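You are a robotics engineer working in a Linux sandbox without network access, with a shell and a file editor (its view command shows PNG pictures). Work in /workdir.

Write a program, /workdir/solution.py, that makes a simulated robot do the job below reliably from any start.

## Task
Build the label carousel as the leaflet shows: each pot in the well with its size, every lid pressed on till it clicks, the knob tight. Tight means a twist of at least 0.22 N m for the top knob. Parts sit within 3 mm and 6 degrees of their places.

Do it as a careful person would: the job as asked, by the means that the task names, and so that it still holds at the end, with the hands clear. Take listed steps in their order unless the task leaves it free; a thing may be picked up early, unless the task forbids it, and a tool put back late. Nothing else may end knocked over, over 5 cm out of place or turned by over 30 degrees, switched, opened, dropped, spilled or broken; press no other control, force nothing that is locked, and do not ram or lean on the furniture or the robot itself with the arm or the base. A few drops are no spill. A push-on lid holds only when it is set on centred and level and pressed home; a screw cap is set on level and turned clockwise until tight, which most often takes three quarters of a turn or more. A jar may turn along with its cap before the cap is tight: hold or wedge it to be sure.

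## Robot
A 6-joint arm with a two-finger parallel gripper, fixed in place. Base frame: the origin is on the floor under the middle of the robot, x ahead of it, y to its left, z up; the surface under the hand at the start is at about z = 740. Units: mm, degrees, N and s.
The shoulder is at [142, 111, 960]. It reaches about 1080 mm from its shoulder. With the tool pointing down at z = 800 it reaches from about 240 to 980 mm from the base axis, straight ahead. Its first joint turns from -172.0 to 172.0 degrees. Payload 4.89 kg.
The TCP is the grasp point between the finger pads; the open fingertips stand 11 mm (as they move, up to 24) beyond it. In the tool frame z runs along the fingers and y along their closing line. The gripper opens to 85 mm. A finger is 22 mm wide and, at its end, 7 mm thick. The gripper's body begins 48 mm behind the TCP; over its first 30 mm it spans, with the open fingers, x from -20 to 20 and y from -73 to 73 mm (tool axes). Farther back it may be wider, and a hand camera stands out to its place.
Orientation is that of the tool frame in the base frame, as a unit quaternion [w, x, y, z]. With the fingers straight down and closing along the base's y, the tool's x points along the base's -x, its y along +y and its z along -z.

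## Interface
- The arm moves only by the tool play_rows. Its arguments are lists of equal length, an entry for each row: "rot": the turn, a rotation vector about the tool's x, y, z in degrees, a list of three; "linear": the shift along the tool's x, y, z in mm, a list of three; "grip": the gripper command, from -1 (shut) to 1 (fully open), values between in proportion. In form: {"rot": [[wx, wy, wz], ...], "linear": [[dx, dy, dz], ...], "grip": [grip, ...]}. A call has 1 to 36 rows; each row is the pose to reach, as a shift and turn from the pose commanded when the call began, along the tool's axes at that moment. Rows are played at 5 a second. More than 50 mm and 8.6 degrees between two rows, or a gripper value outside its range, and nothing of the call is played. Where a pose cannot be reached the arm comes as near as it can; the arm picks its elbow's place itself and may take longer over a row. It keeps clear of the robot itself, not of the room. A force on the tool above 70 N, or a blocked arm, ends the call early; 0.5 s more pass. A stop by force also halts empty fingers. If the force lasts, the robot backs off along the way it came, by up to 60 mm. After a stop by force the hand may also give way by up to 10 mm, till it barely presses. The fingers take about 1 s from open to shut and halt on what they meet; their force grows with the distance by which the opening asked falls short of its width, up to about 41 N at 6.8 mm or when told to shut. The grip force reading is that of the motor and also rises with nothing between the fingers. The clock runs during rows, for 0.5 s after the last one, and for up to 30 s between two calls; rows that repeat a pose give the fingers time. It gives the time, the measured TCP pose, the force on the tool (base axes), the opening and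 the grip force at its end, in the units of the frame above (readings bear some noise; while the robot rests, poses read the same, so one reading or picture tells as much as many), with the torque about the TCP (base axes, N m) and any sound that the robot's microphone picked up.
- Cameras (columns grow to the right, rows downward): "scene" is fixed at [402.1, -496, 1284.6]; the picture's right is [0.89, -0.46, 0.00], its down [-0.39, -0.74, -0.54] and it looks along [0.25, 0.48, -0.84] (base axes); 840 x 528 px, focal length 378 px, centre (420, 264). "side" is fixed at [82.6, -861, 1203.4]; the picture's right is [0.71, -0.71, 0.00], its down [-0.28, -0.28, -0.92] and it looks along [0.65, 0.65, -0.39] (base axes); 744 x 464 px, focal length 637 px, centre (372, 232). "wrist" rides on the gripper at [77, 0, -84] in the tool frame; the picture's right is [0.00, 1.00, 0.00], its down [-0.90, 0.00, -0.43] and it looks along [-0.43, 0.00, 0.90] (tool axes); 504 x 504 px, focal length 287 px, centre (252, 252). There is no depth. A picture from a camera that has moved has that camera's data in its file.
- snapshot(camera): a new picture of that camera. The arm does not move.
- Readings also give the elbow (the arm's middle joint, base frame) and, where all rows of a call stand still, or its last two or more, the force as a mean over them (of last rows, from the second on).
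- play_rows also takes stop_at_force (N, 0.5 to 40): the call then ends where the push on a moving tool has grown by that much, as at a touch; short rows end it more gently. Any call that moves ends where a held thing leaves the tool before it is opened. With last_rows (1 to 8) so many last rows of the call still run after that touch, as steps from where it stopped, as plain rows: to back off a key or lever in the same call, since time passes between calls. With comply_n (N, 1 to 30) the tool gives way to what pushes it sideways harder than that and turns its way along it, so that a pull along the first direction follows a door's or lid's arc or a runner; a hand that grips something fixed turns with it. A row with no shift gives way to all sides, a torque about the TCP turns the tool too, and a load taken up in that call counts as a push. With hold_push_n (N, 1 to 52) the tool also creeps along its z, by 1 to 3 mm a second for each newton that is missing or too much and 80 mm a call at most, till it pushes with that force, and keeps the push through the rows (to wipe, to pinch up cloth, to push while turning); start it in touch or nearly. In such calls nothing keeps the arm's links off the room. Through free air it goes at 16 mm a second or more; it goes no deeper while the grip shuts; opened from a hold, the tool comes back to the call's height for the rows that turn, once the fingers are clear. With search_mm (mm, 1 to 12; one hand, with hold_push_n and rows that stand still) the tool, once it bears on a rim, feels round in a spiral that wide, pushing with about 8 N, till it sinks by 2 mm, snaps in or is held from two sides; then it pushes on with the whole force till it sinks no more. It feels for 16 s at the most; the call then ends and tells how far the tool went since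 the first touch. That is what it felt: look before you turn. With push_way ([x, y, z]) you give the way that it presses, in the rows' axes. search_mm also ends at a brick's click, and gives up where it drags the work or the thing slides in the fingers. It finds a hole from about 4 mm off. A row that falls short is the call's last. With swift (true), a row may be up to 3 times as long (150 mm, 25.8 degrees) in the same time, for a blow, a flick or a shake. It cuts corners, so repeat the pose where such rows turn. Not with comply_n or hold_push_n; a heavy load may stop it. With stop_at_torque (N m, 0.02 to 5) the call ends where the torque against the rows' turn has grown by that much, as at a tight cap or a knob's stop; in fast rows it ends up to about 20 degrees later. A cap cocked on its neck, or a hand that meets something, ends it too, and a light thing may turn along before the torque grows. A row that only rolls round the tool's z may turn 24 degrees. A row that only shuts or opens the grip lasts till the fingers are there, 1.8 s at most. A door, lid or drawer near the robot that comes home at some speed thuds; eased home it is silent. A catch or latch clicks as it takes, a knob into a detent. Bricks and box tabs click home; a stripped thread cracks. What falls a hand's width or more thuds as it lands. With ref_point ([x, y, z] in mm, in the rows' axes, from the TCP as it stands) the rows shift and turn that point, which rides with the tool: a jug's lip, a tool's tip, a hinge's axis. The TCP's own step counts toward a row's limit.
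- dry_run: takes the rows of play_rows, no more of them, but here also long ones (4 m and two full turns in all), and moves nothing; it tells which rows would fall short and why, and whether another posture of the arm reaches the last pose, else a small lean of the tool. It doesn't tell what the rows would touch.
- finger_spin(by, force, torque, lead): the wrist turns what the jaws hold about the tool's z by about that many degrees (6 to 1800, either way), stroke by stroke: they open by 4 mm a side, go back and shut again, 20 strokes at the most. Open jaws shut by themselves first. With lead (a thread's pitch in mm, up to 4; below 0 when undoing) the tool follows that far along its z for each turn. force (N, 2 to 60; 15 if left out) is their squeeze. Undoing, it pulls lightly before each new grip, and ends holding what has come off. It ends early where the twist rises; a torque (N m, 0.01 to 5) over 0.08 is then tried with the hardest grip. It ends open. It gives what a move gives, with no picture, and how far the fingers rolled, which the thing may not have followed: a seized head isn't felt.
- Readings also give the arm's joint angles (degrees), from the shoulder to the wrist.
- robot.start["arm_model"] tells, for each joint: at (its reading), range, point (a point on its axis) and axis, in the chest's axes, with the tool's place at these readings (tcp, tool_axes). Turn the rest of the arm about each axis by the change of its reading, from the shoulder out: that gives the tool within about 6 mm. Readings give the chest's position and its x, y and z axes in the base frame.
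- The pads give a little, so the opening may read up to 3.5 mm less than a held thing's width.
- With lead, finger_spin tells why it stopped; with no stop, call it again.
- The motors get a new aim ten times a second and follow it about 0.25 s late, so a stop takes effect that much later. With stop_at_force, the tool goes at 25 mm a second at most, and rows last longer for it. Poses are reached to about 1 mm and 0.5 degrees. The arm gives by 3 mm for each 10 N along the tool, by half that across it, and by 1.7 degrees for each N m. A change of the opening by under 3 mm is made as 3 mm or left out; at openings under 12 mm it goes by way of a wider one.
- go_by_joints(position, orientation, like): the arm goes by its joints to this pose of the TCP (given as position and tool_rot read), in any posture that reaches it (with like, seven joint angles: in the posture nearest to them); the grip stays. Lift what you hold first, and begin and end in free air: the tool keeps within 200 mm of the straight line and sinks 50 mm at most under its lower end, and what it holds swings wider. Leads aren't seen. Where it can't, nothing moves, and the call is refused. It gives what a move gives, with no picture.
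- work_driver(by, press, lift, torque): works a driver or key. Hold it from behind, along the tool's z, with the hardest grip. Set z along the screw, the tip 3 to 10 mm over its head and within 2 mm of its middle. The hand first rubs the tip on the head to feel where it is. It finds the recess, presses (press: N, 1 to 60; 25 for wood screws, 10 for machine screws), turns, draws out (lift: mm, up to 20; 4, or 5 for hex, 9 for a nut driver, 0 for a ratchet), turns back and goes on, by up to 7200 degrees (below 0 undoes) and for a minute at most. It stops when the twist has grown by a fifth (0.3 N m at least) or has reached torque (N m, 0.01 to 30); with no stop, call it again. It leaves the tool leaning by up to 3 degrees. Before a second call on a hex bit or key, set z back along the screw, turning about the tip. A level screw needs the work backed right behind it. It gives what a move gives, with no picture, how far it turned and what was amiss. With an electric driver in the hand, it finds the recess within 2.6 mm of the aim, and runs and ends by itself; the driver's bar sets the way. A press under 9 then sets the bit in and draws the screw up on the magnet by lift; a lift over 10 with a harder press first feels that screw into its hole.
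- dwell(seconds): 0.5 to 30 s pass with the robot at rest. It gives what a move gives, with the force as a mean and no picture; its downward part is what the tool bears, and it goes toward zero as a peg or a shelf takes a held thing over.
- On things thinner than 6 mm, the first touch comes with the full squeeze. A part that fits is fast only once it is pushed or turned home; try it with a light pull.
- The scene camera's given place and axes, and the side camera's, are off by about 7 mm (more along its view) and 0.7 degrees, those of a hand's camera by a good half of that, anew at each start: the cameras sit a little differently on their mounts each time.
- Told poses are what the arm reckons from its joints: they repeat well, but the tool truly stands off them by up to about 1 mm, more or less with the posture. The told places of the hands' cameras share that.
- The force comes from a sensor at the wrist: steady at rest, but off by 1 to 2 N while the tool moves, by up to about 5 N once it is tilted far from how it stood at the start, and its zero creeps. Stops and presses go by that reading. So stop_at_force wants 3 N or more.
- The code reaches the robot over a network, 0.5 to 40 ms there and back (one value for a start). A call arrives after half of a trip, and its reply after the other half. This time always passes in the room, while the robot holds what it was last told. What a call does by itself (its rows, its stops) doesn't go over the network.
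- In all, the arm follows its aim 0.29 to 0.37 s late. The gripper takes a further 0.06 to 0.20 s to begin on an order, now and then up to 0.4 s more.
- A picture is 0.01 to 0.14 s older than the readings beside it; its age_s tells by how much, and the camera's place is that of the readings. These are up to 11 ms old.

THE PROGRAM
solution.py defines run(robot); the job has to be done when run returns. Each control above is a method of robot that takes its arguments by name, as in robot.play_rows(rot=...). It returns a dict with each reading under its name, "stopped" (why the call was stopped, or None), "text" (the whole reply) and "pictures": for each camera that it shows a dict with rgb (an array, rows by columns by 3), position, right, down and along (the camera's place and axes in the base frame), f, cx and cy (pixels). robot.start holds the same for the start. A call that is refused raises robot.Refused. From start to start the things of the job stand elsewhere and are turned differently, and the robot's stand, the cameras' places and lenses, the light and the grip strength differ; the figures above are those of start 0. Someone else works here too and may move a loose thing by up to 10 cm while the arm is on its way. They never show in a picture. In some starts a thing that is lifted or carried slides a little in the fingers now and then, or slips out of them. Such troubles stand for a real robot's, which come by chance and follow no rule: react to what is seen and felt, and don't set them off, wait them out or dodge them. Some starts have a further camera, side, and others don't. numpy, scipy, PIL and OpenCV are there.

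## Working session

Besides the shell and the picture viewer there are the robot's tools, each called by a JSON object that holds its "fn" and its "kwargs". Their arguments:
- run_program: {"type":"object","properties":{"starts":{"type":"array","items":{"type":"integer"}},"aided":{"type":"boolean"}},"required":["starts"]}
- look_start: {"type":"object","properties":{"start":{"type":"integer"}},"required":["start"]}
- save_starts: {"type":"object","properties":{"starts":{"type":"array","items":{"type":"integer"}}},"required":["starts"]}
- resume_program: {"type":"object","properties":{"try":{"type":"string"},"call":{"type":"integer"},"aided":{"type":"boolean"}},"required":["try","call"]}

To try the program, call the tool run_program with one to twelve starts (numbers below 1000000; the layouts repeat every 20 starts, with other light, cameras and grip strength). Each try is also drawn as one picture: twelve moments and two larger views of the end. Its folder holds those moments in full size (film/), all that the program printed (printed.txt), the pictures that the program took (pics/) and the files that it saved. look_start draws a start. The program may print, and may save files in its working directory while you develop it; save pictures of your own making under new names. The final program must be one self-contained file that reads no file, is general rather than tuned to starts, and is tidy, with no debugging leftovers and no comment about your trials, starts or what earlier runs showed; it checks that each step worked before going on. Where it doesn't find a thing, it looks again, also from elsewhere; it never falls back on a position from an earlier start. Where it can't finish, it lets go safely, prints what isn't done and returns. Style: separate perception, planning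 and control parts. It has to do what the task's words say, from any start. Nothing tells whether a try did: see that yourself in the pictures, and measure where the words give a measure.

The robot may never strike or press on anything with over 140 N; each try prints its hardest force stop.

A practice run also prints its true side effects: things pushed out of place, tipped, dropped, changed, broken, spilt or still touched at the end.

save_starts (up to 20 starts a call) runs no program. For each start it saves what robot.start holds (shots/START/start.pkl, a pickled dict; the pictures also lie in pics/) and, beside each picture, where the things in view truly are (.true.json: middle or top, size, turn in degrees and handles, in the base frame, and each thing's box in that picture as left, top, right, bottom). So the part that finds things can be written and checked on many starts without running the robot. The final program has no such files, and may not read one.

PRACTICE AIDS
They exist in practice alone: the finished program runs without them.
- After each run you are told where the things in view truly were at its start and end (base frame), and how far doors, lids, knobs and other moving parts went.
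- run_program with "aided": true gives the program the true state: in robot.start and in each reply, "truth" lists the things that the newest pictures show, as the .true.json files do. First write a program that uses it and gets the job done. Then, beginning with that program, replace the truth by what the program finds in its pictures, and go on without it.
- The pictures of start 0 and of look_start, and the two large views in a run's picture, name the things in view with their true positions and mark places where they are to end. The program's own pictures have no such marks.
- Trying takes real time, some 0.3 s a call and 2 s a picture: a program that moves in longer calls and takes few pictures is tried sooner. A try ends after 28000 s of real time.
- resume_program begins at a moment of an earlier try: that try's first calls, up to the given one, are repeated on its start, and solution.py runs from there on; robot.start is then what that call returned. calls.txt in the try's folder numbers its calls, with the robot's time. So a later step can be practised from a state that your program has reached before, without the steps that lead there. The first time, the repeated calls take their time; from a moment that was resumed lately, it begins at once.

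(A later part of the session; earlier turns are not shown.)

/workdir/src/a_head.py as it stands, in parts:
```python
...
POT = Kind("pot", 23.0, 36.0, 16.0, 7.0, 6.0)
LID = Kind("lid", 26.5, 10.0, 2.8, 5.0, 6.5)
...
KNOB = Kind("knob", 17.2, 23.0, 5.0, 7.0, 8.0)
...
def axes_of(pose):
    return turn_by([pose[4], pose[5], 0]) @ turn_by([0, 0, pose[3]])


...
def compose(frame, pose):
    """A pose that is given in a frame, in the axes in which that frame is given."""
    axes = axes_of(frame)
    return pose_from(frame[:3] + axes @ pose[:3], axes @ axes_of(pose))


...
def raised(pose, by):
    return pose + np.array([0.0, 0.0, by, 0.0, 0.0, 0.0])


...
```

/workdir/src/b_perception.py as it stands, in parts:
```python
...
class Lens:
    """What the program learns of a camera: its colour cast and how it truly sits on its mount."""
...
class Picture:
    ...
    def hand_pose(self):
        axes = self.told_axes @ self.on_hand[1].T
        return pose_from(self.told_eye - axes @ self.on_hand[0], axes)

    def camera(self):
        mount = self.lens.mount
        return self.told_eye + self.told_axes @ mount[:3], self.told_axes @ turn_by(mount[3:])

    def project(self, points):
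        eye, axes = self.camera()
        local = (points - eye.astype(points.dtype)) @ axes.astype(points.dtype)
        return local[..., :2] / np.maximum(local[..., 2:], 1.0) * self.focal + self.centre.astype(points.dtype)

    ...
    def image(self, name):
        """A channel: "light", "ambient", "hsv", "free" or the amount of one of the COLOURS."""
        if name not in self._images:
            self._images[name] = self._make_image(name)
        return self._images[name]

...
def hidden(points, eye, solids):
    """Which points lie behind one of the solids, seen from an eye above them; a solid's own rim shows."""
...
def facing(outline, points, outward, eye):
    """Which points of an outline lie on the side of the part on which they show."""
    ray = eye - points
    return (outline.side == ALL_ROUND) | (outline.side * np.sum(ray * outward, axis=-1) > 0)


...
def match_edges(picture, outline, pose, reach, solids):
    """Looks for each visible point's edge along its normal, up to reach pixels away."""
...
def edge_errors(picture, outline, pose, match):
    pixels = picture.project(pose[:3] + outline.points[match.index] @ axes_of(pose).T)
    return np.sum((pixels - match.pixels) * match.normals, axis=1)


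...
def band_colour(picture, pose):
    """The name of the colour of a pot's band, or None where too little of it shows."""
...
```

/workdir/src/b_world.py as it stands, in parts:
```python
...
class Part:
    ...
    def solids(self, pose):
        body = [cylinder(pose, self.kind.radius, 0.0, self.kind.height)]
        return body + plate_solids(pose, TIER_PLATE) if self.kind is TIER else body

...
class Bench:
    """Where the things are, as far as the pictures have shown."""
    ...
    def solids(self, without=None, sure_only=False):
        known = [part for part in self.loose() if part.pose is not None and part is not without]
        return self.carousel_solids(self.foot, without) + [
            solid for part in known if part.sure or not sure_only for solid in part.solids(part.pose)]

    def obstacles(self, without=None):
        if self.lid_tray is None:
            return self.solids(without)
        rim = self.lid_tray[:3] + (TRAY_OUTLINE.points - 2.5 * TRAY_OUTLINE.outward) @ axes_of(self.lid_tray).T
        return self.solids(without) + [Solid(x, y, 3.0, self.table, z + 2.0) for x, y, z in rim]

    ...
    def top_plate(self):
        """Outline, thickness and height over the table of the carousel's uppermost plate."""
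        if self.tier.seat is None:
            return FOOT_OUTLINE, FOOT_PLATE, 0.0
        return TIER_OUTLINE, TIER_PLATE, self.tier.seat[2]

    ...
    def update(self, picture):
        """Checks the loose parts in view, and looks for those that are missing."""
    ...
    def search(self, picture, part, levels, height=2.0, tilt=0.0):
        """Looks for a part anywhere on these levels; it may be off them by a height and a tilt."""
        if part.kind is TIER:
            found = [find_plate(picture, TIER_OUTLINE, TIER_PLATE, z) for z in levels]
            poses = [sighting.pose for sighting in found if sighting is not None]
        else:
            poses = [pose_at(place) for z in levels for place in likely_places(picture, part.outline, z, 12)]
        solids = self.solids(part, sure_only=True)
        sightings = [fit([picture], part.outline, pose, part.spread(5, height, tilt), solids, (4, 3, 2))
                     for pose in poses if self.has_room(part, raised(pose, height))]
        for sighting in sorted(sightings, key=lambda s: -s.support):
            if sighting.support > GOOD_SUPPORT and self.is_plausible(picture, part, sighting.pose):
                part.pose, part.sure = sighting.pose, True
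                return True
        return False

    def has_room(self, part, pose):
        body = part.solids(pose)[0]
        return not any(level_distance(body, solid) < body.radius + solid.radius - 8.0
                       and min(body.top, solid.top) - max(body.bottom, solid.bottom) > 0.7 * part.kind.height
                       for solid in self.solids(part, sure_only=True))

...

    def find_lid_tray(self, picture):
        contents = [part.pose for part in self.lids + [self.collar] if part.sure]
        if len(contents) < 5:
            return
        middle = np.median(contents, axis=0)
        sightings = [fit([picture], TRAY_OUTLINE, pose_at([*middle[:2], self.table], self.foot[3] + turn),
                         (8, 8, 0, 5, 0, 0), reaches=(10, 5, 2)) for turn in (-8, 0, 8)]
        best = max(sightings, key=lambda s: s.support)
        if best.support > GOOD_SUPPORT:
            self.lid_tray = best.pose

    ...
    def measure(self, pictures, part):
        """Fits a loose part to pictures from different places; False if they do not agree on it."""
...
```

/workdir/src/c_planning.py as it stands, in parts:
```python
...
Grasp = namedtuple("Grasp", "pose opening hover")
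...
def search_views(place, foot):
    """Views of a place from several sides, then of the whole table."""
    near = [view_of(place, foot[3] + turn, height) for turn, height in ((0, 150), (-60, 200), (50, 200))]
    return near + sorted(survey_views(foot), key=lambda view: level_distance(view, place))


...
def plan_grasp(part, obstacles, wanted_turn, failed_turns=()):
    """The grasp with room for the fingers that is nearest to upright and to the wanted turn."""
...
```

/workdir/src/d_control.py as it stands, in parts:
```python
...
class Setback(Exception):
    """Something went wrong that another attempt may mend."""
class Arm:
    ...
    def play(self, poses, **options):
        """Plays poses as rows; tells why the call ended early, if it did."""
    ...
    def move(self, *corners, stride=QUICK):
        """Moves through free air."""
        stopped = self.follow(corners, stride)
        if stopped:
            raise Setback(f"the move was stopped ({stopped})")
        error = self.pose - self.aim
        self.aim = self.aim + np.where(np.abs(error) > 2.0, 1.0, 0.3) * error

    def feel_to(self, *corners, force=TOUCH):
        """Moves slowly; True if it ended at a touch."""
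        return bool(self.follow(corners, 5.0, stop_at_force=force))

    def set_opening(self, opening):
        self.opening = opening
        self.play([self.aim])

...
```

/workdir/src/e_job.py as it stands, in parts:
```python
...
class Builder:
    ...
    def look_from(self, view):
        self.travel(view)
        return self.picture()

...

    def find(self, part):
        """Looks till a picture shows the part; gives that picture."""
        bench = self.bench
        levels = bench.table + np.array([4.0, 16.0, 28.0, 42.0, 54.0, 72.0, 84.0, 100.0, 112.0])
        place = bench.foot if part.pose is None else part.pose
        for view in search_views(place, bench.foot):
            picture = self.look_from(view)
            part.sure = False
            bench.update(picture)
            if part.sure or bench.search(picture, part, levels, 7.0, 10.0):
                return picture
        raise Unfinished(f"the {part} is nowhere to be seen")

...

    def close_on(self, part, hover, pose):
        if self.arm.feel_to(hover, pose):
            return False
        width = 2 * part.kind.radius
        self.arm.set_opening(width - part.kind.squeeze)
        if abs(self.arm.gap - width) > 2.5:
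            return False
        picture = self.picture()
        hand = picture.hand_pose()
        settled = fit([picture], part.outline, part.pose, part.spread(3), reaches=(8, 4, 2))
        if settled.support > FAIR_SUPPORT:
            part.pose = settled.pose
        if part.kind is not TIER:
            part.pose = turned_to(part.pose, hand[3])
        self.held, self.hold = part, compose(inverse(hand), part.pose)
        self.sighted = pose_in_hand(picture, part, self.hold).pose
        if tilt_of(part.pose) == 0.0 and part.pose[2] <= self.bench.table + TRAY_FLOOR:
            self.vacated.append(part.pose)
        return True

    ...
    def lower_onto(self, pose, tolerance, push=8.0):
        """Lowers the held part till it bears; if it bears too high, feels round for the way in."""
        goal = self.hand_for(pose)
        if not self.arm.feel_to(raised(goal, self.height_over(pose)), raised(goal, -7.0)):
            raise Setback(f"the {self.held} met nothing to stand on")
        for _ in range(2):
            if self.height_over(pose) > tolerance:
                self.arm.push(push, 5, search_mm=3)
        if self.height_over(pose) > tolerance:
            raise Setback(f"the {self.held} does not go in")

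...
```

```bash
_wrap(Builder, "height_over", lambda r, b, pose: f"{r:.1f} off {compose(b.arm.pose, b.hold)[:2] - pose[:2]}")
_wrap(Builder, "inspect", lambda r, b, part, seat, *a: f"{part} seat {part.seat} off {part.seat[:2] - seat[:2]}")
_persist, _init, _run, _print = Builder.persist, Builder.__init__, run, print
def _p(self, name, step):
    _say("=====", name); _persist(self, name, step)
    if name == globals().get("STOP_AFTER"): raise Unfinished("trial ends")
def _i(self, robot): _init(self, robot); _state["b"] = self
Builder.persist, Builder.__init__ = _p, _i
def print(*a, **k):
    _print(*a, **k)
    if "file" not in k: _say("PRINT", *a)
def run(robot):
    try: _run(_Proxy(robot))
    except Exception: _say(_tb.format_exc()); raise
    _print("clock", _state["clock"], "calls", _state["calls"], "cpu", round(_time.process_time()))
E
cat > ../dev/build.sh <<'E'
#!/bin/bash
# build.sh [final | extra python line]
cd /workdir
cat src/a_head.py <(echo) src/b_perception.py src/b_world.py src/c_planning.py src/d_control.py src/e_job.py > tmp/clean.py
if [ "$1" = final ]; then cp tmp/clean.py solution.py; else cat tmp/clean.py dev/trace.py > solution.py; [ -n "$1" ] && echo "$1" >> solution.py; fi
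python -m py_compile solution.py && wc -l tmp/clean.py
E
chmod +x ../dev/build.sh; ../dev/build.sh 'STOP_AFTER="lid of the blue pot"'; python -m pyflakes ../tmp/clean.py 2>&1 | head
```

```text
1281 tmp/clean.py
python3.13: No module named pyflakes
```

{"fn": "run_program", "kwargs": {"starts": [0]}}

```text
start 0: the program ran to its end; ended at 176 s after 112 calls; force stops 0; side effects: none; picture: runs/011_start0/film.png
truly, at the start (base frame, mm): carousel foot middle [641.0, -222.0, 804.0], turned -94.0 degrees; upper tier middle [855.0, -230.0, 762.0], turned -90.0 degrees; label pot middle [705.0, 15.0, 762.0], turned -109.0 degrees; label pot middle [625.0, -67.0, 762.0], turned -75.0 degrees; label pot middle [785.0, 97.0, 762.0], turned -90.0 degrees; label pot middle [625.0, 97.0, 762.0], turned -108.0 degrees; label pot middle [785.0, 15.0, 762.0], turned -94.0 degrees; label pot middle [625.0, 15.0, 762.0], turned -75.0 degrees; label pot middle [705.0, -67.0, 762.0], turned -106.0 degrees; label pot middle [705.0, 97.0, 762.0], turned -67.0 degrees; collar middle [627.0, -387.0, 748.0], turned -95.0 degrees; pot lid middle [620.0, -469.0, 749.0], turned 175.0 degrees; pot lid middle [614.0, -550.0, 749.0], turned 175.0 degrees; pot lid middle [706.0, -393.0, 749.0], turned 175.0 degrees; pot lid middle [700.0, -475.0, 749.0], turned 175.0 degrees; pot lid middle [693.0, -557.0, 749.0], turned 175.0 degrees
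truly, at the end (base frame, mm): carousel foot middle [641.0, -222.0, 804.0], turned -94.0 degrees; upper tier middle [855.0, -230.0, 762.0], turned -90.0 degrees; label pot middle [603.0, -181.0, 772.0], turned -108.0 degrees; label pot middle [598.0, -260.0, 772.0], turned -76.0 degrees; label pot middle [677.0, -266.0, 772.0], turned -91.0 degrees; label pot middle [683.0, -186.0, 772.0], turned -105.0 degrees; label pot middle [785.0, 15.0, 762.0], turned -94.0 degrees; label pot middle [625.0, 15.0, 762.0], turned -75.0 degrees; label pot middle [705.0, -67.0, 762.0], turned -106.0 degrees; label pot middle [705.0, 97.0, 762.0], turned -67.0 degrees; collar middle [627.0, -387.0, 748.0], turned -95.0 degrees; pot lid middle [677.0, -266.0, 788.0], turned 175.0 degrees; pot lid middle [614.0, -550.0, 749.0], turned 175.0 degrees; pot lid middle [706.0, -393.0, 749.0], turned 175.0 degrees; pot lid middle [700.0, -475.0, 749.0], turned 175.0 degrees; pot lid middle [693.0, -557.0, 749.0], turned 175.0 degrees
Stopped: trial ends. Not done: lid of the blue pot, lid of the green pot, lid of the red pot, lid of the yellow pot, upper tier, collar, knob, pink pot, purple pot, teal pot, orange pot, lid of the pink pot, lid of the purple pot, lid of the teal pot, lid of the orange pot.
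clock 176.5 calls 112 cpu 19
```

```bash
cd /workdir/runs/011_start0; ls; cut -c1-200 log.txt | sed -n '1,75p'; echo ...; cut -c1-200 log.txt | tail -48
```

```text
calls.txt
film
film.png
log.txt
pics
pics.pkl
printed.txt
solution.py
[  0    0.0] ===== finding the foot
[  1    0.0]   snap scene
[  1    0.0] fit <find_plate> pics[''] [ 637.6 -221.5  738.3   -3.2    0.     0. ] d[-0.9 -0.3 -1.7  1.8  0.   0. ] s0.92 (0.0s)
[  2    2.8]   play n6  [ 531.8 -215.8  999.5   -3.2    0.     0. ] F [0.26, -0.24, -0.12] Tz 0.0 gap 85.0 0.1
[  3    2.8]   snap wrist
[  3    2.8] fit <find_plate> pics[3] [ 637.5 -222.8  741.7   -4.2    0.     0. ] d[-2.4  1.8  1.7  0.8  0.   0. ] s0.85 (0.0s)
[  4    7.5]   play n16  [ 656.3 -179.3  911.5 -113.6   -0.2   -0.1] F [-0.14, 0.46, -0.05] Tz 0.01 gap 85.0 0.0
[  5    7.5]   snap wrist
[  6   11.2]   play n15  [ 648.9 -230.5  912.4    3.     0.2    0. ] F [0.0, 0.8, -0.3] Tz 0.01 gap 85.0 0.1
[  7   14.7]   play n14  [ 642.9 -269.9  912.2   96.2    0.1    0.1] F [0.03, 0.55, -0.34] Tz -0.01 gap 85.0 0.1
[  8   14.7]   snap wrist
[  9   18.5]   play n15  [ 541.5 -215.7  886.8   -3.8   -1.3  -20.1] F [0.09, -0.46, -0.83] Tz 0.04 gap 85.0 0.1
[ 10   18.5]   snap wrist
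[ 11   20.8]   play n8  [ 657.8 -224.6  917.9   -4.5    2.1   24.8] F [-0.12, 1.71, 1.87] Tz 0.08 gap 85.0 0.1
[ 12   20.8]   snap wrist
[ 13   22.7]   play n6  [ 629.9 -152.1  932.3   -4.2    0.     0.1] F [0.24, 0.2, -0.18] Tz 0.0 gap 85.0 0.0
[ 14   22.7]   snap wrist
[ 15   24.6]   play n6  [ 619.2 -291.7  931.7   -4.2    0.     0.2] F [-0.18, 0.14, -0.04] Tz 0.0 gap 85.0 0.0
[ 16   24.6]   snap wrist
[ 16   24.6] fit <calibrate> pics[3, 5, 8, 10, 12, 14, 16] [ 640.2 -223.2  739.3   -3.8    0.     0. ] d[ 2.7 -0.4 -0.7  0.4  0.   0. ] s0.92 (0.2s)
[ 16   24.6] calibrate mount [-1.41, 2.95, 1.4, 0.3, 0.16, -0.26] gains [0.9599999785423279, 0.8799999952316284, 0.8799999952316284] (0.2s)
[ 16   24.6] fit <<genexpr>> pics[3] [ 640.  -223.2  739.3   -3.8    0.     0. ] d[-0.1 -0.   0.   0.   0.   0. ] s0.84 (0.0s)
[ 16   24.6] fit <<genexpr>> pics[5] [ 640.2 -223.1  739.3   -3.8    0.     0. ] d[0.  0.1 0.  0.  0.  0. ] s0.98 (0.0s)
[ 16   24.6] fit <<genexpr>> pics[8] [ 640.1 -223.1  739.3   -3.8    0.     0. ] d[-0.1  0.   0.   0.   0.   0. ] s0.93 (0.0s)
[ 16   24.6] fit <<genexpr>> pics[10] [ 640.1 -223.3  739.3   -3.8    0.     0. ] d[-0.  -0.2  0.   0.   0.   0. ] s0.92 (0.0s)
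[ 16   24.6] fit <<genexpr>> pics[12] [ 640.2 -223.1  739.3   -3.8    0.     0. ] d[0. 0. 0. 0. 0. 0.] s1.00 (0.0s)
[ 16   24.6] fit <<genexpr>> pics[14] [ 640.2 -223.   739.3   -3.8    0.     0. ] d[0.  0.2 0.  0.  0.  0. ] s0.91 (0.0s)
[ 16   24.6] fit <<genexpr>> pics[16] [ 640.2 -223.3  739.3   -3.8    0.     0. ] d[ 0.  -0.2  0.   0.   0.   0. ] s0.85 (0.0s)
[ 16   24.6] ===== finding the parts
[ 17   27.0]   play n7  [ 594.  -470.5  969.4   -3.8    0.     0.1] F [-0.07, 0.29, 0.03] Tz 0.0 gap 85.0 0.0
[ 18   27.0]   snap wrist
[ 18   27.0] search lid [ 620.3 -469.7  741.3    0.     0.     0. ] levels 1 (0.2s)
[ 18   27.0] search lid [ 613.8 -552.   741.6    0.     0.     0. ] levels 1 (0.2s)
[ 18   27.0] search lid [ 773.2 -564.2  742.6    0.     0.     0. ] levels 1 (0.2s)
[ 18   27.0] search lid [ 693.6 -558.1  742.1    0.     0.     0. ] levels 1 (0.2s)
[ 18   27.0] search lid [ 786.1 -400.4  742.4    0.     0.     0. ] levels 1 (0.2s)
[ 18   27.0] search lid [ 706.8 -393.8  741.5    0.     0.     0. ] levels 1 (0.2s)
[ 18   27.0] search lid [ 700.3 -476.   741.8    0.     0.     0. ] levels 1 (0.2s)
[ 18   27.0] search lid [ 779.9 -482.3  742.2    0.     0.     0. ] levels 1 (0.2s)
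[ 18   27.0] search collar [ 625.6 -388.3  744.5    0.     0.     0. ] levels 1 (0.1s)
[ 18   27.0] search knob [ 615.5 -469.6  743.     0.     0.     0. ] levels 1 (0.2s)
[ 18   27.0] update unsure: tier,red pot,yellow pot,green pot,blue pot,teal pot,orange pot,purple pot,pink pot (3.7s)
[ 18   27.0] find_lid_tray [ 700.8 -476.1  739.3   -4.6    0.     0. ] (0.0s)
[ 19   33.3]   play n10  [ 764.8 -231.4  969.2   -3.8    0.     0.1] F [0.47, 0.6, -0.27] Tz -0.02 gap 85.0 0.1
[ 20   33.3]   snap wrist
[ 20   33.3] fit <find_plate> pics[20] [ 853.1 -230.9  740.9    0.2    0.     0. ] d[ 1.8 -0.3  1.7  0.2  0.   0. ] s0.88 (0.0s)
[ 20   33.3] search tier [ 853.1 -230.9  740.9    0.2    0.     0. ] levels 1 (0.3s)
[ 20   33.3] search green pot [623.9 -67.1 742.4   0.    0.    0. ] levels 1 (0.2s)
[ 20   33.3] search orange pot [784.8  15.  742.9   0.    0.    0. ] levels 1 (0.3s)
[ 20   33.3] search pink pot [704.6 -67.3 743.1   0.    0.    0. ] levels 1 (0.2s)
[ 20   33.3] update unsure: red pot,yellow pot,blue pot,teal pot,purple pot (2.3s)
[ 21   38.2]   play n10  [626.5  27.7 969.   -3.8   0.    0.1] F [-0.14, 0.43, -0.02] Tz 0.0 gap 85.0 0.0
[ 22   38.2]   snap wrist
[ 22   38.2] search red pot [624.5  96.4 743.2   0.    0.    0. ] levels 1 (0.3s)
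[ 22   38.2] search yellow pot [704.7  14.2 743.3   0.    0.    0. ] levels 1 (0.2s)
[ 22   38.2] search blue pot [785.9  96.7 741.8   0.    0.    0. ] levels 1 (0.2s)
[ 22   38.2] search teal pot [705.5  96.6 742.    0.    0.    0. ] levels 1 (0.2s)
[ 22   38.2] update unsure: purple pot (1.2s)
[ 23   41.1]   play n5  [720.1  72.3 969.4  -3.8   0.    0.1] F [0.12, 0.79, 0.23] Tz 0.0 gap 85.0 0.1
[ 24   41.1]   snap wrist
[ 24   41.1] update unsure: purple pot (0.3s)
[ 25   43.5]   play n7  [539.8  83.9 968.5  -3.7  -0.   -0.1] F [-0.78, 0.49, -0.01] Tz 0.0 gap 85.0 0.0
[ 26   43.5]   snap wrist
[ 26   43.5] search purple pot [625.6  13.7 742.2   0.    0.    0. ] levels 1 (0.2s)
[ 26   43.5] update unsure:  (0.3s)
[ 26   43.5] ===== blue pot
[ 27   46.1]   play n8  [739.1  99.2 891.6  -3.7  -0.   -0.1] F [0.87, 0.42, 0.0] Tz 0.01 gap 85.0 0.0
[ 28   46.1]   snap wrist
[ 28   46.1] update unsure:  (0.1s)
[ 28   46.1] plan_grasp blue pot at [786.1  96.3 741.8   0.    0.    0. ] -> [786.1  96.3 779.3  -3.8   0.    0. ] open 60.0 room 16.7 (0.1s)
[ 29   48.0]   play n5  [786.3  96.  813.   -3.7  -0.   -0.1] F [0.79, 0.61, -0.44] Tz 0.0 gap 60.5 0.0
[ 30   48.0]   snap wrist
[ 30   48.0] fit <measure> pics[28, 30] [786.3  96.2 741.5   0.    0.   -0.2] d[ 0.2 -0.1 -0.2  0.   0.  -0.2] s0.92 (0.0s)
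[ 30   48.0] fit <measure> pics[28, 30] [785.6  96.2 743.3   0.    0.    0. ] d[-0.7  0.   0.   0.   0.   0. ] s0.91 (0.0s)
[ 30   48.0] fit <measure> pics[30] [785.6  96.2 743.3   0.    0.    0. ] d[ 0. -0.  0.  0.  0.  0.] s0.93 (0.0s)
...
[ 90  140.8] update unsure: lid (0.3s)
[ 90  140.8] search lid [ 764.9 -555.1  761.2    0.     5.8    1.8] levels 9 (2.3s)
[ 90  140.8] plan_grasp lid at [ 764.9 -555.1  761.2    0.     5.8    1.8] -> [ 767.3 -557.8  786.    -4.3    4.9  -10.2] open 63.0 room 100.0 (0.1s)
[ 91  145.6]   play n7  [ 767.4 -557.8  807.2   -4.3    5.3  -10.1] F [0.29, -0.02, -0.22] Tz 0.01 gap 63.3 0.1
[ 92  145.6]   snap wrist
[ 92  145.6] fit <measure> pics[90, 92] [ 767.1 -557.1  757.4    0.     5.9   -0.5] d[ 2.3 -1.9 -3.8  0.   0.1 -2.3] s0.41 (0.0s)
[ 92  145.6] fit <measure> pics[90, 92] [ 767.1 -557.   757.4    0.     5.9   -0.5] d[-0.   0.1  0.   0.   0.   0. ] s0.42 (0.0s)
[ 92  145.6] fit <measure> pics[92] [ 767.1 -557.6  757.4    0.     5.9   -0.5] d[-0.1 -0.6  0.   0.   0.   0. ] s0.15 (0.0s)
[ 93  147.8]   play n7  [ 717.5 -551.9  911.8   -3.8   -0.1   -0.1] F [-0.31, 0.52, -0.45] Tz -0.01 gap 63.3 0.0
[ 94  147.8]   snap wrist
[ 94  147.8] search lid [ 619.2 -468.8  741.2    0.     0.     0. ] levels 1 (0.2s)
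[ 94  147.8] search knob [ 690.4 -557.2  742.5    0.     0.     0. ] levels 1 (0.3s)
[ 94  147.8] update unsure:  (0.6s)
[ 94  147.8] plan_grasp lid at [ 619.2 -468.8  741.2    0.     0.     0. ] -> [ 619.2 -468.8  764.4   -3.7    0.     0. ] open 63.0 room 17.6 (0.1s)
[ 95  151.0]   play n9  [ 619.2 -468.6  785.2   -3.8   -0.1   -0.1] F [0.2, 0.45, 0.22] Tz 0.01 gap 63.3 0.1
[ 96  151.0]   snap wrist
[ 96  151.0] fit <measure> pics[94, 96] [ 619.7 -469.4  743.5    0.    -0.4    0.4] d[ 0.5 -0.7  2.2  0.  -0.4  0.4] s0.98 (0.0s)
[ 96  151.0] fit <measure> pics[94, 96] [ 619.8 -469.4  743.3    0.     0.     0. ] d[0.1 0.1 0.  0.  0.  0. ] s0.98 (0.0s)
[ 96  151.0] fit <measure> pics[96] [ 620.  -469.3  743.3    0.     0.     0. ] d[0.3 0.1 0.  0.  0.  0. ] s1.00 (0.0s)
[ 97  153.5]   play n9 {'stop_at_force': 4.0} [ 619.9 -468.7  766.1   -3.8   -0.1   -0.1] F [0.46, 0.35, 0.33] Tz 0.01 gap 63.3 0.1
[ 98  155.5]   play n1  [ 619.9 -468.7  766.3   -3.8   -0.1   -0.1] F [0.44, 0.4, 0.65] Tz 0.01 gap 52.8 24.2
[ 99  155.5]   snap wrist
[ 99  155.5] fit <close_on> pics[99] [ 620.2 -469.2  743.3    0.     0.     0. ] d[0.2 0.1 0.  0.  0.  0. ] s1.00 (0.0s)
[ 99  155.5] fit <pose_in_hand> pics[99] [  0.8  -0.4 -23.7   0.    0.1  -0.7] d[ 0.7  0.  -0.8  0.  -0.  -0.9] s1.00 (0.0s)
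[ 99  155.5] close_on lid True hold [  0.2  -0.4 -22.9   0.    0.1   0.1] (0.1s)
[100  159.7]   play n17  [ 676.1 -263.9  824.9   -3.8   -0.1   -0.2] F [0.26, 0.26, -0.17] Tz 0.01 gap 52.8 24.4
[101  159.7]   snap wrist
[101  159.7] fit <pose_in_hand> pics[101] [  0.2  -0.4 -23.    0.    0.3  -0.1] d[-0.6 -0.   0.7  0.   0.1  0.7] s0.81 (0.0s)
[101  159.7] height_over 19.7 off [0.5 0.7] (0.0s)
[102  162.0]   play n10 {'stop_at_force': 4.0} [ 676.3 -264.9  806.5   -3.8   -0.1   -0.2] F [1.1, 0.8, 1.3] Tz 0.0 gap 52.8 24.0 stopped in row 9: the force on the tool changed by as much as was aske
[102  162.0] height_over 1.3 off [ 0.7 -0.3] (0.0s)
[102  162.0] height_over 1.3 off [ 0.7 -0.3] (0.0s)
[102  162.0] height_over 1.3 off [ 0.7 -0.3] (0.0s)
[103  163.1]   play n1  [ 676.3 -264.9  806.5   -3.8   -0.1   -0.2] F [0.39, 0.61, 0.43] Tz 0.01 gap 63.7 0.0
[104  164.4]   play n3  [ 675.9 -265.2  825.5   -3.8   -0.1   -0.2] F [-0.01, 0.32, -0.27] Tz -0.01 gap 63.7 0.0
[105  165.7]   play n1  [ 675.9 -265.2  825.5   -3.8   -0.1   -0.2] F [0.23, 0.22, -0.44] Tz -0.01 gap 31.5 0.0
[106  167.5]   play n8 {'stop_at_force': 4.0} [ 675.5 -264.6  817.7   -3.8   -0.1   -0.2] F [0.3, 0.4, 1.2] Tz -0.01 gap 31.5 0.1 stopped in row 6: the force on the tool changed by as much as was aske
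[107  169.8]   play n8 {'hold_push_n': 26.0} [ 676.7 -265.7  815.5   -3.8   -0.1   -0.3] F [-2.07, 1.81, 20.38] Tz 0.02 gap 32.9 3.5 heard: snap
[108  170.9]   play n2  [ 676.6 -265.5  816.4   -3.8   -0.1   -0.1] F [0.7, 0.3, 7.6] Tz 0.0 gap 31.5 0.5
[109  172.2]   play n3  [ 674.7 -264.7  826.4   -3.8    0.     0.1] F [-0.16, 0.59, -0.17] Tz -0.01 gap 31.5 0.0
[110  174.5]   play n8  [ 660.  -263.5  872.7   -3.8   -0.1    0. ] F [-0.07, 0.41, -0.21] Tz 0.0 gap 85.0 0.1
[111  174.5]   snap wrist
[111  174.5] fit <track_carousel> pics[111] [ 640.6 -223.2  739.3   -3.8    0.     0. ] d[ 0.9 -0.3  0.  -0.1  0.   0. ] s0.58 (0.0s)
[111  174.5] fit <inspect> pics[111] [ 678.6 -266.4  780.1   -3.8   -0.1   -0.5] d[ 1.9 -1.  -2.2  0.  -0.1 -0.5] s0.99 (0.0s)
[111  174.5] fit <inspect> pics[111] [ 677.2 -266.3  782.3   -3.8    0.     0. ] d[-1.4  0.1  0.   0.   0.   0. ] s0.97 (0.0s)
[111  174.5] inspect lid seat [ 39.4 -40.5  43.    0.    0.    0. ] off [ 0.6 -0.8] (0.1s)
[111  174.5] PRINT Stopped: trial ends. Not done: lid of the blue pot, lid of the green pot, lid of the red pot, lid of the yellow pot, upper tier, collar, knob, pink pot, purple pot, teal pot, orange
[112  176.5]   play n6  [ 660.4 -263.6 1000.7   -3.8   -0.1    0. ] F [-0.34, 0.81, -0.22] Tz -0.03 gap 85.0 0.1
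```

```bash
cd /workdir/runs/011_start0; cut -c1-200 log.txt | sed -n '76,100p'; echo; grep -n -A14 "===== lid" log.txt | cut -c1-200; cat > /workdir/dev/off.py <<'E'
import pickle,json,glob,time,sys,os
exec(''.join(open(f'/workdir/src/{n}.py').read() for n in 'a_head b_perception b_world c_planning d_control e_job'.split()))
np.set_printoptions(precision=2,suppress=True,linewidth=200)
def qR(q): return Rotation.from_quat([q[1],q[2],q[3],q[0]]).as_matrix()
def rundir(r): return sorted(glob.glob(f'/workdir/runs/{int(r):03d}_*'))[0] if str(r).isdigit() else r
def records(r):
    f=open(rundir(r)+'/pics.pkl','rb'); out={}
    while True:
        try: d=pickle.load(f)
        except EOFError: return out
        out[d['n']]=d
def revive(d,lens=None):
    if lens is None: lens=Lens(); lens.gains=d['gains']; lens.mount=d['mount'].copy()
    data=dict(d['data']); data['rgb']=cv2.imdecode(data['rgb'],1)
    p=Picture(data,lens,d['on_hand'],d['opening']); b=Bench(); b.foot=d['foot']; b.lid_tray=d['tray']
    for part,(pose,sure,seat) in zip(b.parts,d['parts']): part.pose,part.sure,part.seat=pose,sure,seat
    p.number=d['n']
    return p,b
def draw(pic,items=(),S=2,crop=None,mask=False):
    im=cv2.resize(pic.raw,None,fx=S,fy=S,interpolation=cv2.INTER_CUBIC).copy()
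    if mask:
        m=cv2.resize(pic.image('free'),None,fx=S,fy=S,interpolation=cv2.INTER_NEAREST)==0; im[m,0]=np.clip(im[m,0].astype(int)+50,0,255)
    for it in items:
        o,pose=it[:2]; sol=it[2] if len(it)>2 else ()
        m=match_edges(pic,o,pose,2,sol); ax=axes_of(pose); P=pose[:3]+o.points@ax.T; px=pic.project(P)
        sh=facing(o,P,o.outward@ax.T,pic.camera()[0])&~hidden(P,pic.camera()[0],sol); good=np.zeros(len(P),bool); good[m.index[np.abs(edge_errors(pic,o,pose,m))<1.2]]=True
        for p,g in zip(px[sh],good[sh]):
            if np.abs(p).max()<5000: cv2.circle(im,tuple(np.round(((p+.5)*S-.5)*16).astype(int).tolist()),16,(0,255,0) if g else (255,0,255),-1,cv2.LINE_AA,4)
    if crop: im=im[int(crop[1]*S):int(crop[3]*S),int(crop[0]*S):int(crop[2]*S)]
    return np.ascontiguousarray(im)
def sheet(ims,cols,out='/workdir/tmp/a.png',labels=None):
    H=max(i.shape[0] for i in ims);W=max(i.shape[1] for i in ims)
    ims=[cv2.copyMakeBorder(i,0,H-i.shape[0],0,W-i.shape[1],0) for i in ims]
    for i,l in zip(ims,labels or []): cv2.putText(i,str(l),(4,14),0,.5,(255,255,0),1)
    while len(ims)%cols: ims.append(ims[0]*0)
    cv2.imwrite(out,np.vstack([np.hstack(ims[i:i+cols]) for i in range(0,len(ims),cols)])[...,::-1])
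E
cat > /workdir/dev/v.py <<'E'
# v.py run scale cols n... : pictures with the believed parts drawn (env PLAIN=1: nothing drawn, CROP)
exec(open('/workdir/dev/off.py').read())
R=records(sys.argv[1]); S=float(sys.argv[2]); ims=[]; ns=[int(n) for n in sys.argv[4:]]
crop=tuple(map(int,os.environ['CROP'].split(','))) if 'CROP' in os.environ else None
for n in ns:
    p,b=revive(R[n]); items=[]
    if not os.environ.get('PLAIN'):
        o,_,h=b.top_plate(); items=[(o,raised(b.foot,h),b.solids())]
        for i,q in enumerate(b.parts):
            if i==R[n]['held']: items.append((q.outline,compose(p.hand_pose(),R[n]['hold'])))
            elif q.pose is not None: items.append((q.outline,q.pose,b.solids(q)))
    ims.append(draw(p,items,S,crop))
sheet(ims,int(sys.argv[3]),labels=ns)
E
cd /workdir/dev; python v.py 11 1.2 3 88 90 92 94 101 111
```

```text
[ 31   51.0]   play n11 {'stop_at_force': 4.0} [786.1  96.2 781.5  -3.7  -0.   -0.1] F [0.21, 0.78, -0.2] Tz 0.01 gap 60.5 0.1
[ 32   53.0]   play n1  [786.   96.2 781.7  -3.7  -0.   -0.1] F [0.24, 0.83, -0.08] Tz 0.01 gap 45.8 23.5
[ 33   53.0]   snap wrist
[ 33   53.0] fit <close_on> pics[33] [785.8  95.5 743.3   0.    0.    0. ] d[ 0.2 -0.7  0.   0.   0.   0. ] s1.00 (0.0s)
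[ 33   53.0] fit <pose_in_hand> pics[33] [ -0.3  -0.4 -38.5  -0.    0.    0. ] d[ 0.2  0.  -0.4  0.   0.  -0.1] s1.00 (0.0s)
[ 33   53.0] close_on blue pot True hold [ -0.5  -0.4 -38.1  -0.   -0.    0.1] (0.1s)
[ 34   56.1]   play n12  [731.6 -84.1 833.6  -3.7  -0.   -0.1] F [0.2, 0.7, -0.7] Tz -0.01 gap 45.8 23.5
[ 35   59.2]   play n12  [ 676.7 -264.9  811.7   -3.7   -0.    -0.1] F [0.02, 0.15, 0.5] Tz 0.01 gap 45.8 23.8
[ 36   59.2]   snap wrist
[ 36   59.2] fit <pose_in_hand> pics[36] [ -0.3  -0.4 -38.4  -0.    0.   -0. ] d[-0.  -0.   0.1  0.   0.  -0. ] s0.92 (0.0s)
[ 36   59.2] height_over 20.3 off [-0.7  0.1] (0.0s)
[ 37   61.4]   play n10 {'stop_at_force': 4.0} [ 677.4 -264.8  793.9   -3.7   -0.    -0.1] F [1.6, -0.2, -1.1] Tz 0.0 gap 45.8 23.9 stopped in row 8: the force on the tool changed by as much as was as
[ 37   61.4] height_over 2.5 off [-0.   0.2] (0.0s)
[ 37   61.4] height_over 2.5 off [-0.   0.2] (0.0s)
[ 37   61.4] height_over 2.5 off [-0.   0.2] (0.0s)
[ 38   62.8]   play n1  [ 677.4 -265.1  794.9   -3.7   -0.    -0.1] F [0.55, 0.13, -0.5] Tz 0.0 gap 60.5 0.1
[ 39   64.0]   play n3  [ 677.4 -264.8  826.7   -3.7   -0.    -0.1] F [-0.18, 0.4, -0.2] Tz -0.02 gap 60.5 0.0
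[ 40   66.5]   play n9  [ 661.  -264.2  843.5   -4.2    0.1    0.1] F [0.75, 0.43, -0.24] Tz 0.02 gap 60.5 0.2
[ 41   66.5]   snap wrist
[ 41   66.5] fit <track_carousel> pics[41] [ 640.5 -223.2  739.3   -3.8    0.     0. ] d[ 0.3 -0.   0.   0.   0.   0. ] s0.88 (0.0s)
[ 41   66.5] fit <inspect> pics[41] [ 676.4 -265.1  752.1   -3.8    0.5    1. ] d[-1.   0.3 -1.2  0.   0.5  1. ] s1.00 (0.0s)
[ 41   66.5] fit <inspect> pics[41] [ 676.6 -265.3  753.3   -3.8    0.     0. ] d[ 0.2 -0.3  0.   0.   0.   0. ] s0.98 (0.0s)
[ 41   66.5] inspect blue pot seat [ 38.8 -39.7  14.    0.    0.    0. ] off [-0.8 -0.1] (0.1s)
[ 41   66.5] ===== green pot
[ 42   69.9]   play n13  [578.8 -65.4 892.6  -4.2   0.1   0.1] F [0.17, 0.42, -0.67] Tz 0.01 gap 60.5 0.0

196:[ 84  131.2] ===== lid of the blue pot
197-[ 85  133.9]   play n9  [ 573.6 -466.6  891.3   -3.7    0.     0.1] F [0.02, 0.39, -0.14] Tz 0.0 gap 60.5 0.1
198-[ 86  133.9]   snap wrist
199-[ 86  133.9] update unsure: lid (0.3s)
200-[ 86  133.9] search lid [ 772.9 -480.7  747.7    0.    -0.     1.3] levels 9 (2.5s)
201-[ 86  133.9] plan_grasp lid at [ 772.9 -480.7  747.7    0.    -0.     1.3] -> [ 773.5 -480.7  770.9   -3.7   -0.     1.3] open 63.0 room 4.6 (0.1s)
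202-[ 87  139.1]   play n8  [ 773.7 -479.7  792.    -3.6    0.     1.4] F [0.78, 0.64, -0.14] Tz 0.01 gap 63.3 0.0
203-[ 88  139.1]   snap wrist
204-[ 88  139.1] fit <measure> pics[86, 88] [ 780.4 -482.   742.     0.    -0.    -0.7] d[ 7.5 -1.3 -5.7  0.  -0.  -2. ] s0.99 (0.0s)
205-[ 88  139.1] fit <measure> pics[86, 88] [ 779.4 -481.9  743.3    0.     0.     0. ] d[-1.   0.1  0.   0.   0.   0. ] s0.94 (0.0s)
206-[ 88  139.1] fit <measure> pics[88] [ 779.5 -482.   743.3    0.     0.     0. ] d[ 0.1 -0.1  0.   0.   0.   0. ] s0.98 (0.0s)
207-[ 89  140.8]   play n5  [ 732.3 -479.3  893.5   -3.7   -0.1    0.2] F [-0.18, 0.72, -0.11] Tz -0.01 gap 63.3 0.1
208-[ 90  140.8]   snap wrist
209-[ 90  140.8] update unsure: lid (0.3s)
210-[ 90  140.8] search lid [ 764.9 -555.1  761.2    0.     5.8    1.8] levels 9 (2.3s)
```

```bash
cd /workdir/src; python - <<'E'
s=open('b_world.py').read()
a=s.index('    def has_room(self'); b=s.index('    def find_lid_tray')
s=s[:a]+'''    def is_explained(self, picture, part, pose):
        """Whether another part shows at that spot of the picture and could be mistaken for this one."""
        alike = (POT, LID) if part.kind is KNOB else (part.kind,)
        eye, top = picture.camera()[0], raised(pose, part.kind.height)[:3]
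        ray = (top - eye) / np.linalg.norm(top - eye)
        return any(np.linalg.norm(np.cross(raised(other.pose, other.kind.height)[:3] - eye, ray)) < 0.8 * other.kind.radius
                   for other in self.parts if other is not part and other.sure and other.kind in alike)

    def is_plausible(self, picture, part, pose):
        if part.kind is POT:
            return band_colour(picture, pose) == part.colour
        return not self.is_explained(picture, part, pose)

'''+s[b:]
s=s.replace("for pose in poses if self.has_room(part, raised(pose, height))]","for pose in poses if part.kind is POT or not self.is_explained(picture, part, pose)]")
open('b_world.py','w').write(s)

s=open('e_job.py').read()
a=s.index('    def find(self, part):'); b=s.index('    def close_on(self')
s=s[:a]+'''    def sightings(self, part):
        """Looks for a part from ever new places; gives each picture that shows it."""
        bench = self.bench
        levels = bench.table + np.array([4.0, 16.0, 28.0, 42.0, 54.0, 72.0, 84.0, 100.0, 112.0])
        for view in search_views(bench.foot if part.pose is None else part.pose, bench.foot):
            picture = self.look_from(view)
            part.sure = False
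            bench.update(picture)
            if part.sure or bench.search(picture, part, levels, 7.0, 10.0):
                yield picture

    # ---------------------------------------------------------------- taking and setting down

    def pick(self, part, wanted_turn):
        """Takes a part between the fingers, without lifting it yet."""
        failed_turns = []
        for overview in self.sightings(part):
            grasp = self.hover_over(part, overview, wanted_turn, failed_turns)
            if grasp is None:
                continue
            if self.close_on(part, grasp):
                return
            failed_turns.append(grasp.pose[3])
            self.arm.set_opening(grasp.opening)
            self.arm.move(grasp.hover)
        raise Setback(f"the {part} could not be {'taken' if failed_turns else 'found'}")

    def hover_over(self, part, overview, wanted_turn, failed_turns):
        """Looks at a part from just over it; gives the grasp that fits what is seen there, or None."""
        for _ in range(2):
            planned_for = part.pose
            grasp = plan_grasp(part, self.bench.obstacles(part), wanted_turn, failed_turns)
            if grasp is None:
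                return None
            self.arm.opening = grasp.opening
            if not self.bench.measure([overview, self.look_from(grasp.hover)], part):
                return None
            change = part.pose - planned_for
            if np.all(np.abs(change) < (3.0, 3.0, 4.0, 3.0, 2.0, 2.0)):
                shift = change * (1, 1, 1, 0, 0, 0)
                return Grasp(grasp.pose + shift, grasp.opening, grasp.hover + shift)
        return None

'''+s[b:]
s=s.replace('''    def close_on(self, part, hover, pose):
        if self.arm.feel_to(hover, pose):''','''    def close_on(self, part, grasp):
        if self.arm.feel_to(grasp.hover, grasp.pose):''')
s=s.replace('''            raise Setback(f"the {self.held} met nothing to stand on")
''','''            raise Setback(f"the {self.held} met nothing to stand on")
        self.arm.play([raised(self.arm.aim, -2.5)] * 2)
''')
open('e_job.py','w').write(s)
E
../dev/build.sh
```

```text
1292 tmp/clean.py
```

{"fn": "run_program", "kwargs": {"starts": [0,2,5]}}

```text
start 0: the program ran to its end; ended at 470 s after 313 calls; force stops 0; side effects: none; picture: runs/012_start0/film.png
truly, at the start (base frame, mm): carousel foot middle [641.0, -222.0, 804.0], turned -94.0 degrees; upper tier middle [855.0, -230.0, 762.0], turned -90.0 degrees; label pot middle [705.0, 15.0, 762.0], turned -109.0 degrees; label pot middle [625.0, -67.0, 762.0], turned -75.0 degrees; label pot middle [785.0, 97.0, 762.0], turned -90.0 degrees; label pot middle [625.0, 97.0, 762.0], turned -108.0 degrees; label pot middle [785.0, 15.0, 762.0], turned -94.0 degrees; label pot middle [625.0, 15.0, 762.0], turned -75.0 degrees; label pot middle [705.0, -67.0, 762.0], turned -106.0 degrees; label pot middle [705.0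, 97.0, 762.0], turned -67.0 degrees; collar middle [627.0, -387.0, 748.0], turned -95.0 degrees; pot lid middle [620.0, -469.0, 749.0], turned 175.0 degrees; pot lid middle [614.0, -550.0, 749.0], turned 175.0 degrees; pot lid middle [706.0, -393.0, 749.0], turned 175.0 degrees; pot lid middle [700.0, -475.0, 749.0], turned 175.0 degrees; pot lid middle [693.0, -557.0, 749.0], turned 175.0 degrees
truly, at the end (base frame, mm): carousel foot middle [641.0, -223.0, 804.0], turned -94.0 degrees; upper tier middle [855.0, -230.0, 762.0], turned -90.0 degrees; label pot middle [605.0, -181.0, 772.0], turned -109.0 degrees; label pot middle [600.0, -260.0, 772.0], turned -73.0 degrees; label pot middle [677.0, -265.0, 772.0], turned -90.0 degrees; label pot middle [682.0, -186.0, 772.0], turned -109.0 degrees; label pot middle [785.0, 15.0, 762.0], turned -94.0 degrees; label pot middle [625.0, 15.0, 762.0], turned -75.0 degrees; label pot middle [705.0, -67.0, 762.0], turned -106.0 degrees; label pot middle [705.0, 97.0, 762.0], turned -67.0 degrees; collar middle [627.0, -387.0, 748.0], turned -95.0 degrees; pot lid middle [677.0, -265.0, 788.0], turned 176.0 degrees; pot lid middle [682.0, -186.0, 788.0], turned -155.0 degrees; pot lid middle [600.0, -260.0, 788.0], turned -155.0 degrees; pot lid middle [605.0, -181.0, 788.0], turned 174.0 degrees; pot lid middle [693.0, -557.0, 749.0], turned 175.0 degrees
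lid of the yellow pot: the move was stopped (stopped in row 3: the held thing left the tool; the commanded pose is now the measured one)
lid of the yellow pot: the move was stopped (stopped in row 3: the held thing left the tool; the commanded pose is now the measured one)
lid of the yellow pot: the move was stopped (stopped in row 3: the held thing left the tool; the commanded pose is now the measured one)
lid of the yellow pot: the move was stopped (stopped in row 3: the held thing left the tool; the commanded pose is now the measured one)
lid of the yellow pot: the move was stopped (stopped in row 3: the held thing left the tool; the commanded pose is now the measured one)
lid of the yellow pot: the move was stopped (stopped in row 3: the held thing left the tool; the commanded pose is now the measured one)
lid of the yellow pot: the move was stopped (stopped in row 3: the held thing left the tool; the commanded pose is now the measured one)
Stopped: 7 attempts failed. Not done: lid of the yellow pot, upper tier, collar, knob, pink pot, purple pot, teal pot, orange pot, lid of the pink pot, lid of the purple pot, lid of the teal pot, lid of the orange pot.
clock 470.4 calls 313 cpu 17

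start 2: the program ran to its end; ended at 461 s after 314 calls; force stops 0; side effects: none; picture: runs/012_start2/film.png
truly, at the start (base frame, mm): carousel foot middle [591.0, -388.0, 804.0], turned -92.0 degrees; upper tier middle [805.0, -376.0, 762.0], turned -83.0 degrees; label pot middle [655.0, -135.0, 762.0], turned -109.0 degrees; label pot middle [575.0, -217.0, 762.0], turned -75.0 degrees; label pot middle [735.0, -53.0, 762.0], turned -90.0 degrees; label pot middle [575.0, -53.0, 762.0], turned -108.0 degrees; label pot middle [735.0, -135.0, 762.0], turned -94.0 degrees; label pot middle [575.0, -135.0, 762.0], turned -75.0 degrees; label pot middle [655.0, -217.0, 762.0], turned -106.0 degrees; label pot middle [655.0, -53.0, 762.0], turned -67.0 degrees; collar middle [575.0, -543.0, 748.0], turned -90.0 degrees; pot lid middle [575.0, -625.0, 749.0], turned 180.0 degrees; pot lid middle [575.0, -707.0, 749.0], turned 180.0 degrees; pot lid middle [655.0, -543.0, 749.0], turned 180.0 degrees; pot lid middle [655.0, -625.0, 749.0], turned 180.0 degrees; pot lid middle [655.0, -707.0, 749.0], turned 180.0 degrees
truly, at the end (base frame, mm): carousel foot middle [591.0, -389.0, 804.0], turned -92.0 degrees; upper tier middle [805.0, -376.0, 762.0], turned -83.0 degrees; label pot middle [553.0, -349.0, 772.0], turned -107.0 degrees; label pot middle [550.0, -427.0, 772.0], turned -76.0 degrees; label pot middle [629.0, -430.0, 772.0], turned -86.0 degrees; label pot middle [631.0, -351.0, 772.0], turned -108.0 degrees; label pot middle [735.0, -135.0, 762.0], turned -94.0 degrees; label pot middle [575.0, -135.0, 762.0], turned -75.0 degrees; label pot middle [655.0, -217.0, 762.0], turned -106.0 degrees; label pot middle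 [655.0, -53.0, 762.0], turned -67.0 degrees; collar middle [575.0, -543.0, 748.0], turned -90.0 degrees; pot lid middle [550.0, -427.0, 788.0], turned -180.0 degrees; pot lid middle [575.0, -707.0, 749.0], turned -180.0 degrees; pot lid middle [629.0, -430.0, 788.0], turned -150.0 degrees; pot lid middle [631.0, -351.0, 788.0], turned -179.0 degrees; pot lid middle [655.0, -707.0, 749.0], turned -180.0 degrees
lid of the yellow pot: the move was stopped (stopped in row 3: the held thing left the tool; the commanded pose is now the measured one)
lid of the yellow pot: the move was stopped (stopped in row 3: the held thing left the tool; the commanded pose is now the measured one)
lid of the yellow pot: the move was stopped (stopped in row 3: the held thing left the tool; the commanded pose is now the measured one)
lid of the yellow pot: the move was stopped (stopped in row 3: the held thing left the tool; the commanded pose is now the measured one)
lid of the yellow pot: the move was stopped (stopped in row 3: the held thing left the tool; the commanded pose is now the measured one)
lid of the yellow pot: the move was stopped (stopped in row 3: the held thing left the tool; the commanded pose is now the measured one)
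lid of the yellow pot: the move was stopped (stopped in row 3: the held thing left the tool; the commanded pose is now the measured one)
Stopped: 7 attempts failed. Not done: lid of the yellow pot, upper tier, collar, knob, pink pot, purple pot, teal pot, orange pot, lid of the pink pot, lid of the purple pot, lid of the teal pot, lid of the orange pot.
clock 461.1 calls 314 cpu 18

start 5: the program ran to its end; ended at 405 s after 277 calls; force stops 0; side effects: none; picture: runs/012_start5/film.png
truly, at the start (base frame, mm): carousel foot middle [375.0, 503.0, 804.0], turned -2.0 degrees; upper tier middle [382.0, 715.0, 762.0], turned 2.0 degrees; label pot middle [132.0, 534.0, 762.0], turned -22.0 degrees; label pot middle [209.0, 449.0, 762.0], turned 11.0 degrees; label pot middle [55.0, 619.0, 762.0], turned -4.0 degrees; label pot middle [45.0, 459.0, 762.0], turned -22.0 degrees; label pot middle [137.0, 614.0, 762.0], turned -8.0 degrees; label pot middle [127.0, 454.0, 762.0], turned 11.0 degrees; label pot middle [214.0, 529.0, 762.0], turned -19.0 degrees; label pot middle [50.0, 539.0, 762.0], turned 19.0 degrees; collar middle [550.0, 449.0, 748.0], turned 3.0 degrees; pot lid middle [632.0, 453.0, 749.0], turned -87.0 degrees; pot lid middle [714.0, 456.0, 749.0], turned -87.0 degrees; pot lid middle [546.0, 529.0, 749.0], turned -87.0 degrees; pot lid middle [628.0, 533.0, 749.0], turned -87.0 degrees; pot lid middle [710.0, 536.0, 749.0], turned -87.0 degrees
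truly, at the end (base frame, mm): carousel foot middle [375.0, 503.0, 804.0], turned -2.0 degrees; upper tier middle [382.0, 715.0, 762.0], turned 2.0 degrees; label pot middle [334.0, 465.0, 772.0], turned -22.0 degrees; label pot middle [415.0, 463.0, 772.0], turned 26.0 degrees; label pot middle [416.0, 541.0, 772.0], turned -2.0 degrees; label pot middle [337.0, 543.0, 772.0], turned -21.0 degrees; label pot middle [137.0, 614.0, 762.0], turned -8.0 degrees; label pot middle [127.0, 454.0, 762.0], turned 11.0 degrees; label pot middle [214.0, 529.0, 762.0], turned -19.0 degrees; label pot middle [50.0, 539.0, 762.0], turned 19.0 degrees; collar middle [550.0, 449.0, 748.0], turned 3.0 degrees; pot lid middle [415.0, 463.0, 788.0], turned -76.0 degrees; pot lid middle [714.0, 456.0, 749.0], turned -87.0 degrees; pot lid middle [416.0, 541.0, 788.0], turned -74.0 degrees; pot lid middle [628.0, 533.0, 749.0], turned -87.0 degrees; pot lid middle [710.0, 536.0, 749.0], turned -87.0 degrees
lid of the green pot: the move was stopped (stopped in row 3: the held thing left the tool; the commanded pose is now the measured one)
lid of the green pot: the move was stopped (stopped in row 3: the held thing left the tool; the commanded pose is now the measured one)
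lid of the green pot: the move was stopped (stopped in row 3: the held thing left the tool; the commanded pose is now the measured one)
lid of the green pot: the move was stopped (stopped in row 3: the held thing left the tool; the commanded pose is now the measured one)
lid of the green pot: the move was stopped (stopped in row 3: the held thing left the tool; the commanded pose is now the measured one)
lid of the green pot: the move was stopped (stopped in row 3: the held thing left the tool; the commanded pose is now the measured one)
lid of the green pot: the move was stopped (stopped in row 3: the held thing left the tool; the commanded pose is now the measured one)
Stopped: 7 attempts failed. Not done: lid of the green pot, lid of the red pot, lid of the yellow pot, upper tier, collar, knob, pink pot, purple pot, teal pot, orange pot, lid of the pink pot, lid of the purple pot, lid of the teal pot, lid of the orange pot.
clock 405.3 calls 277 cpu 17
```

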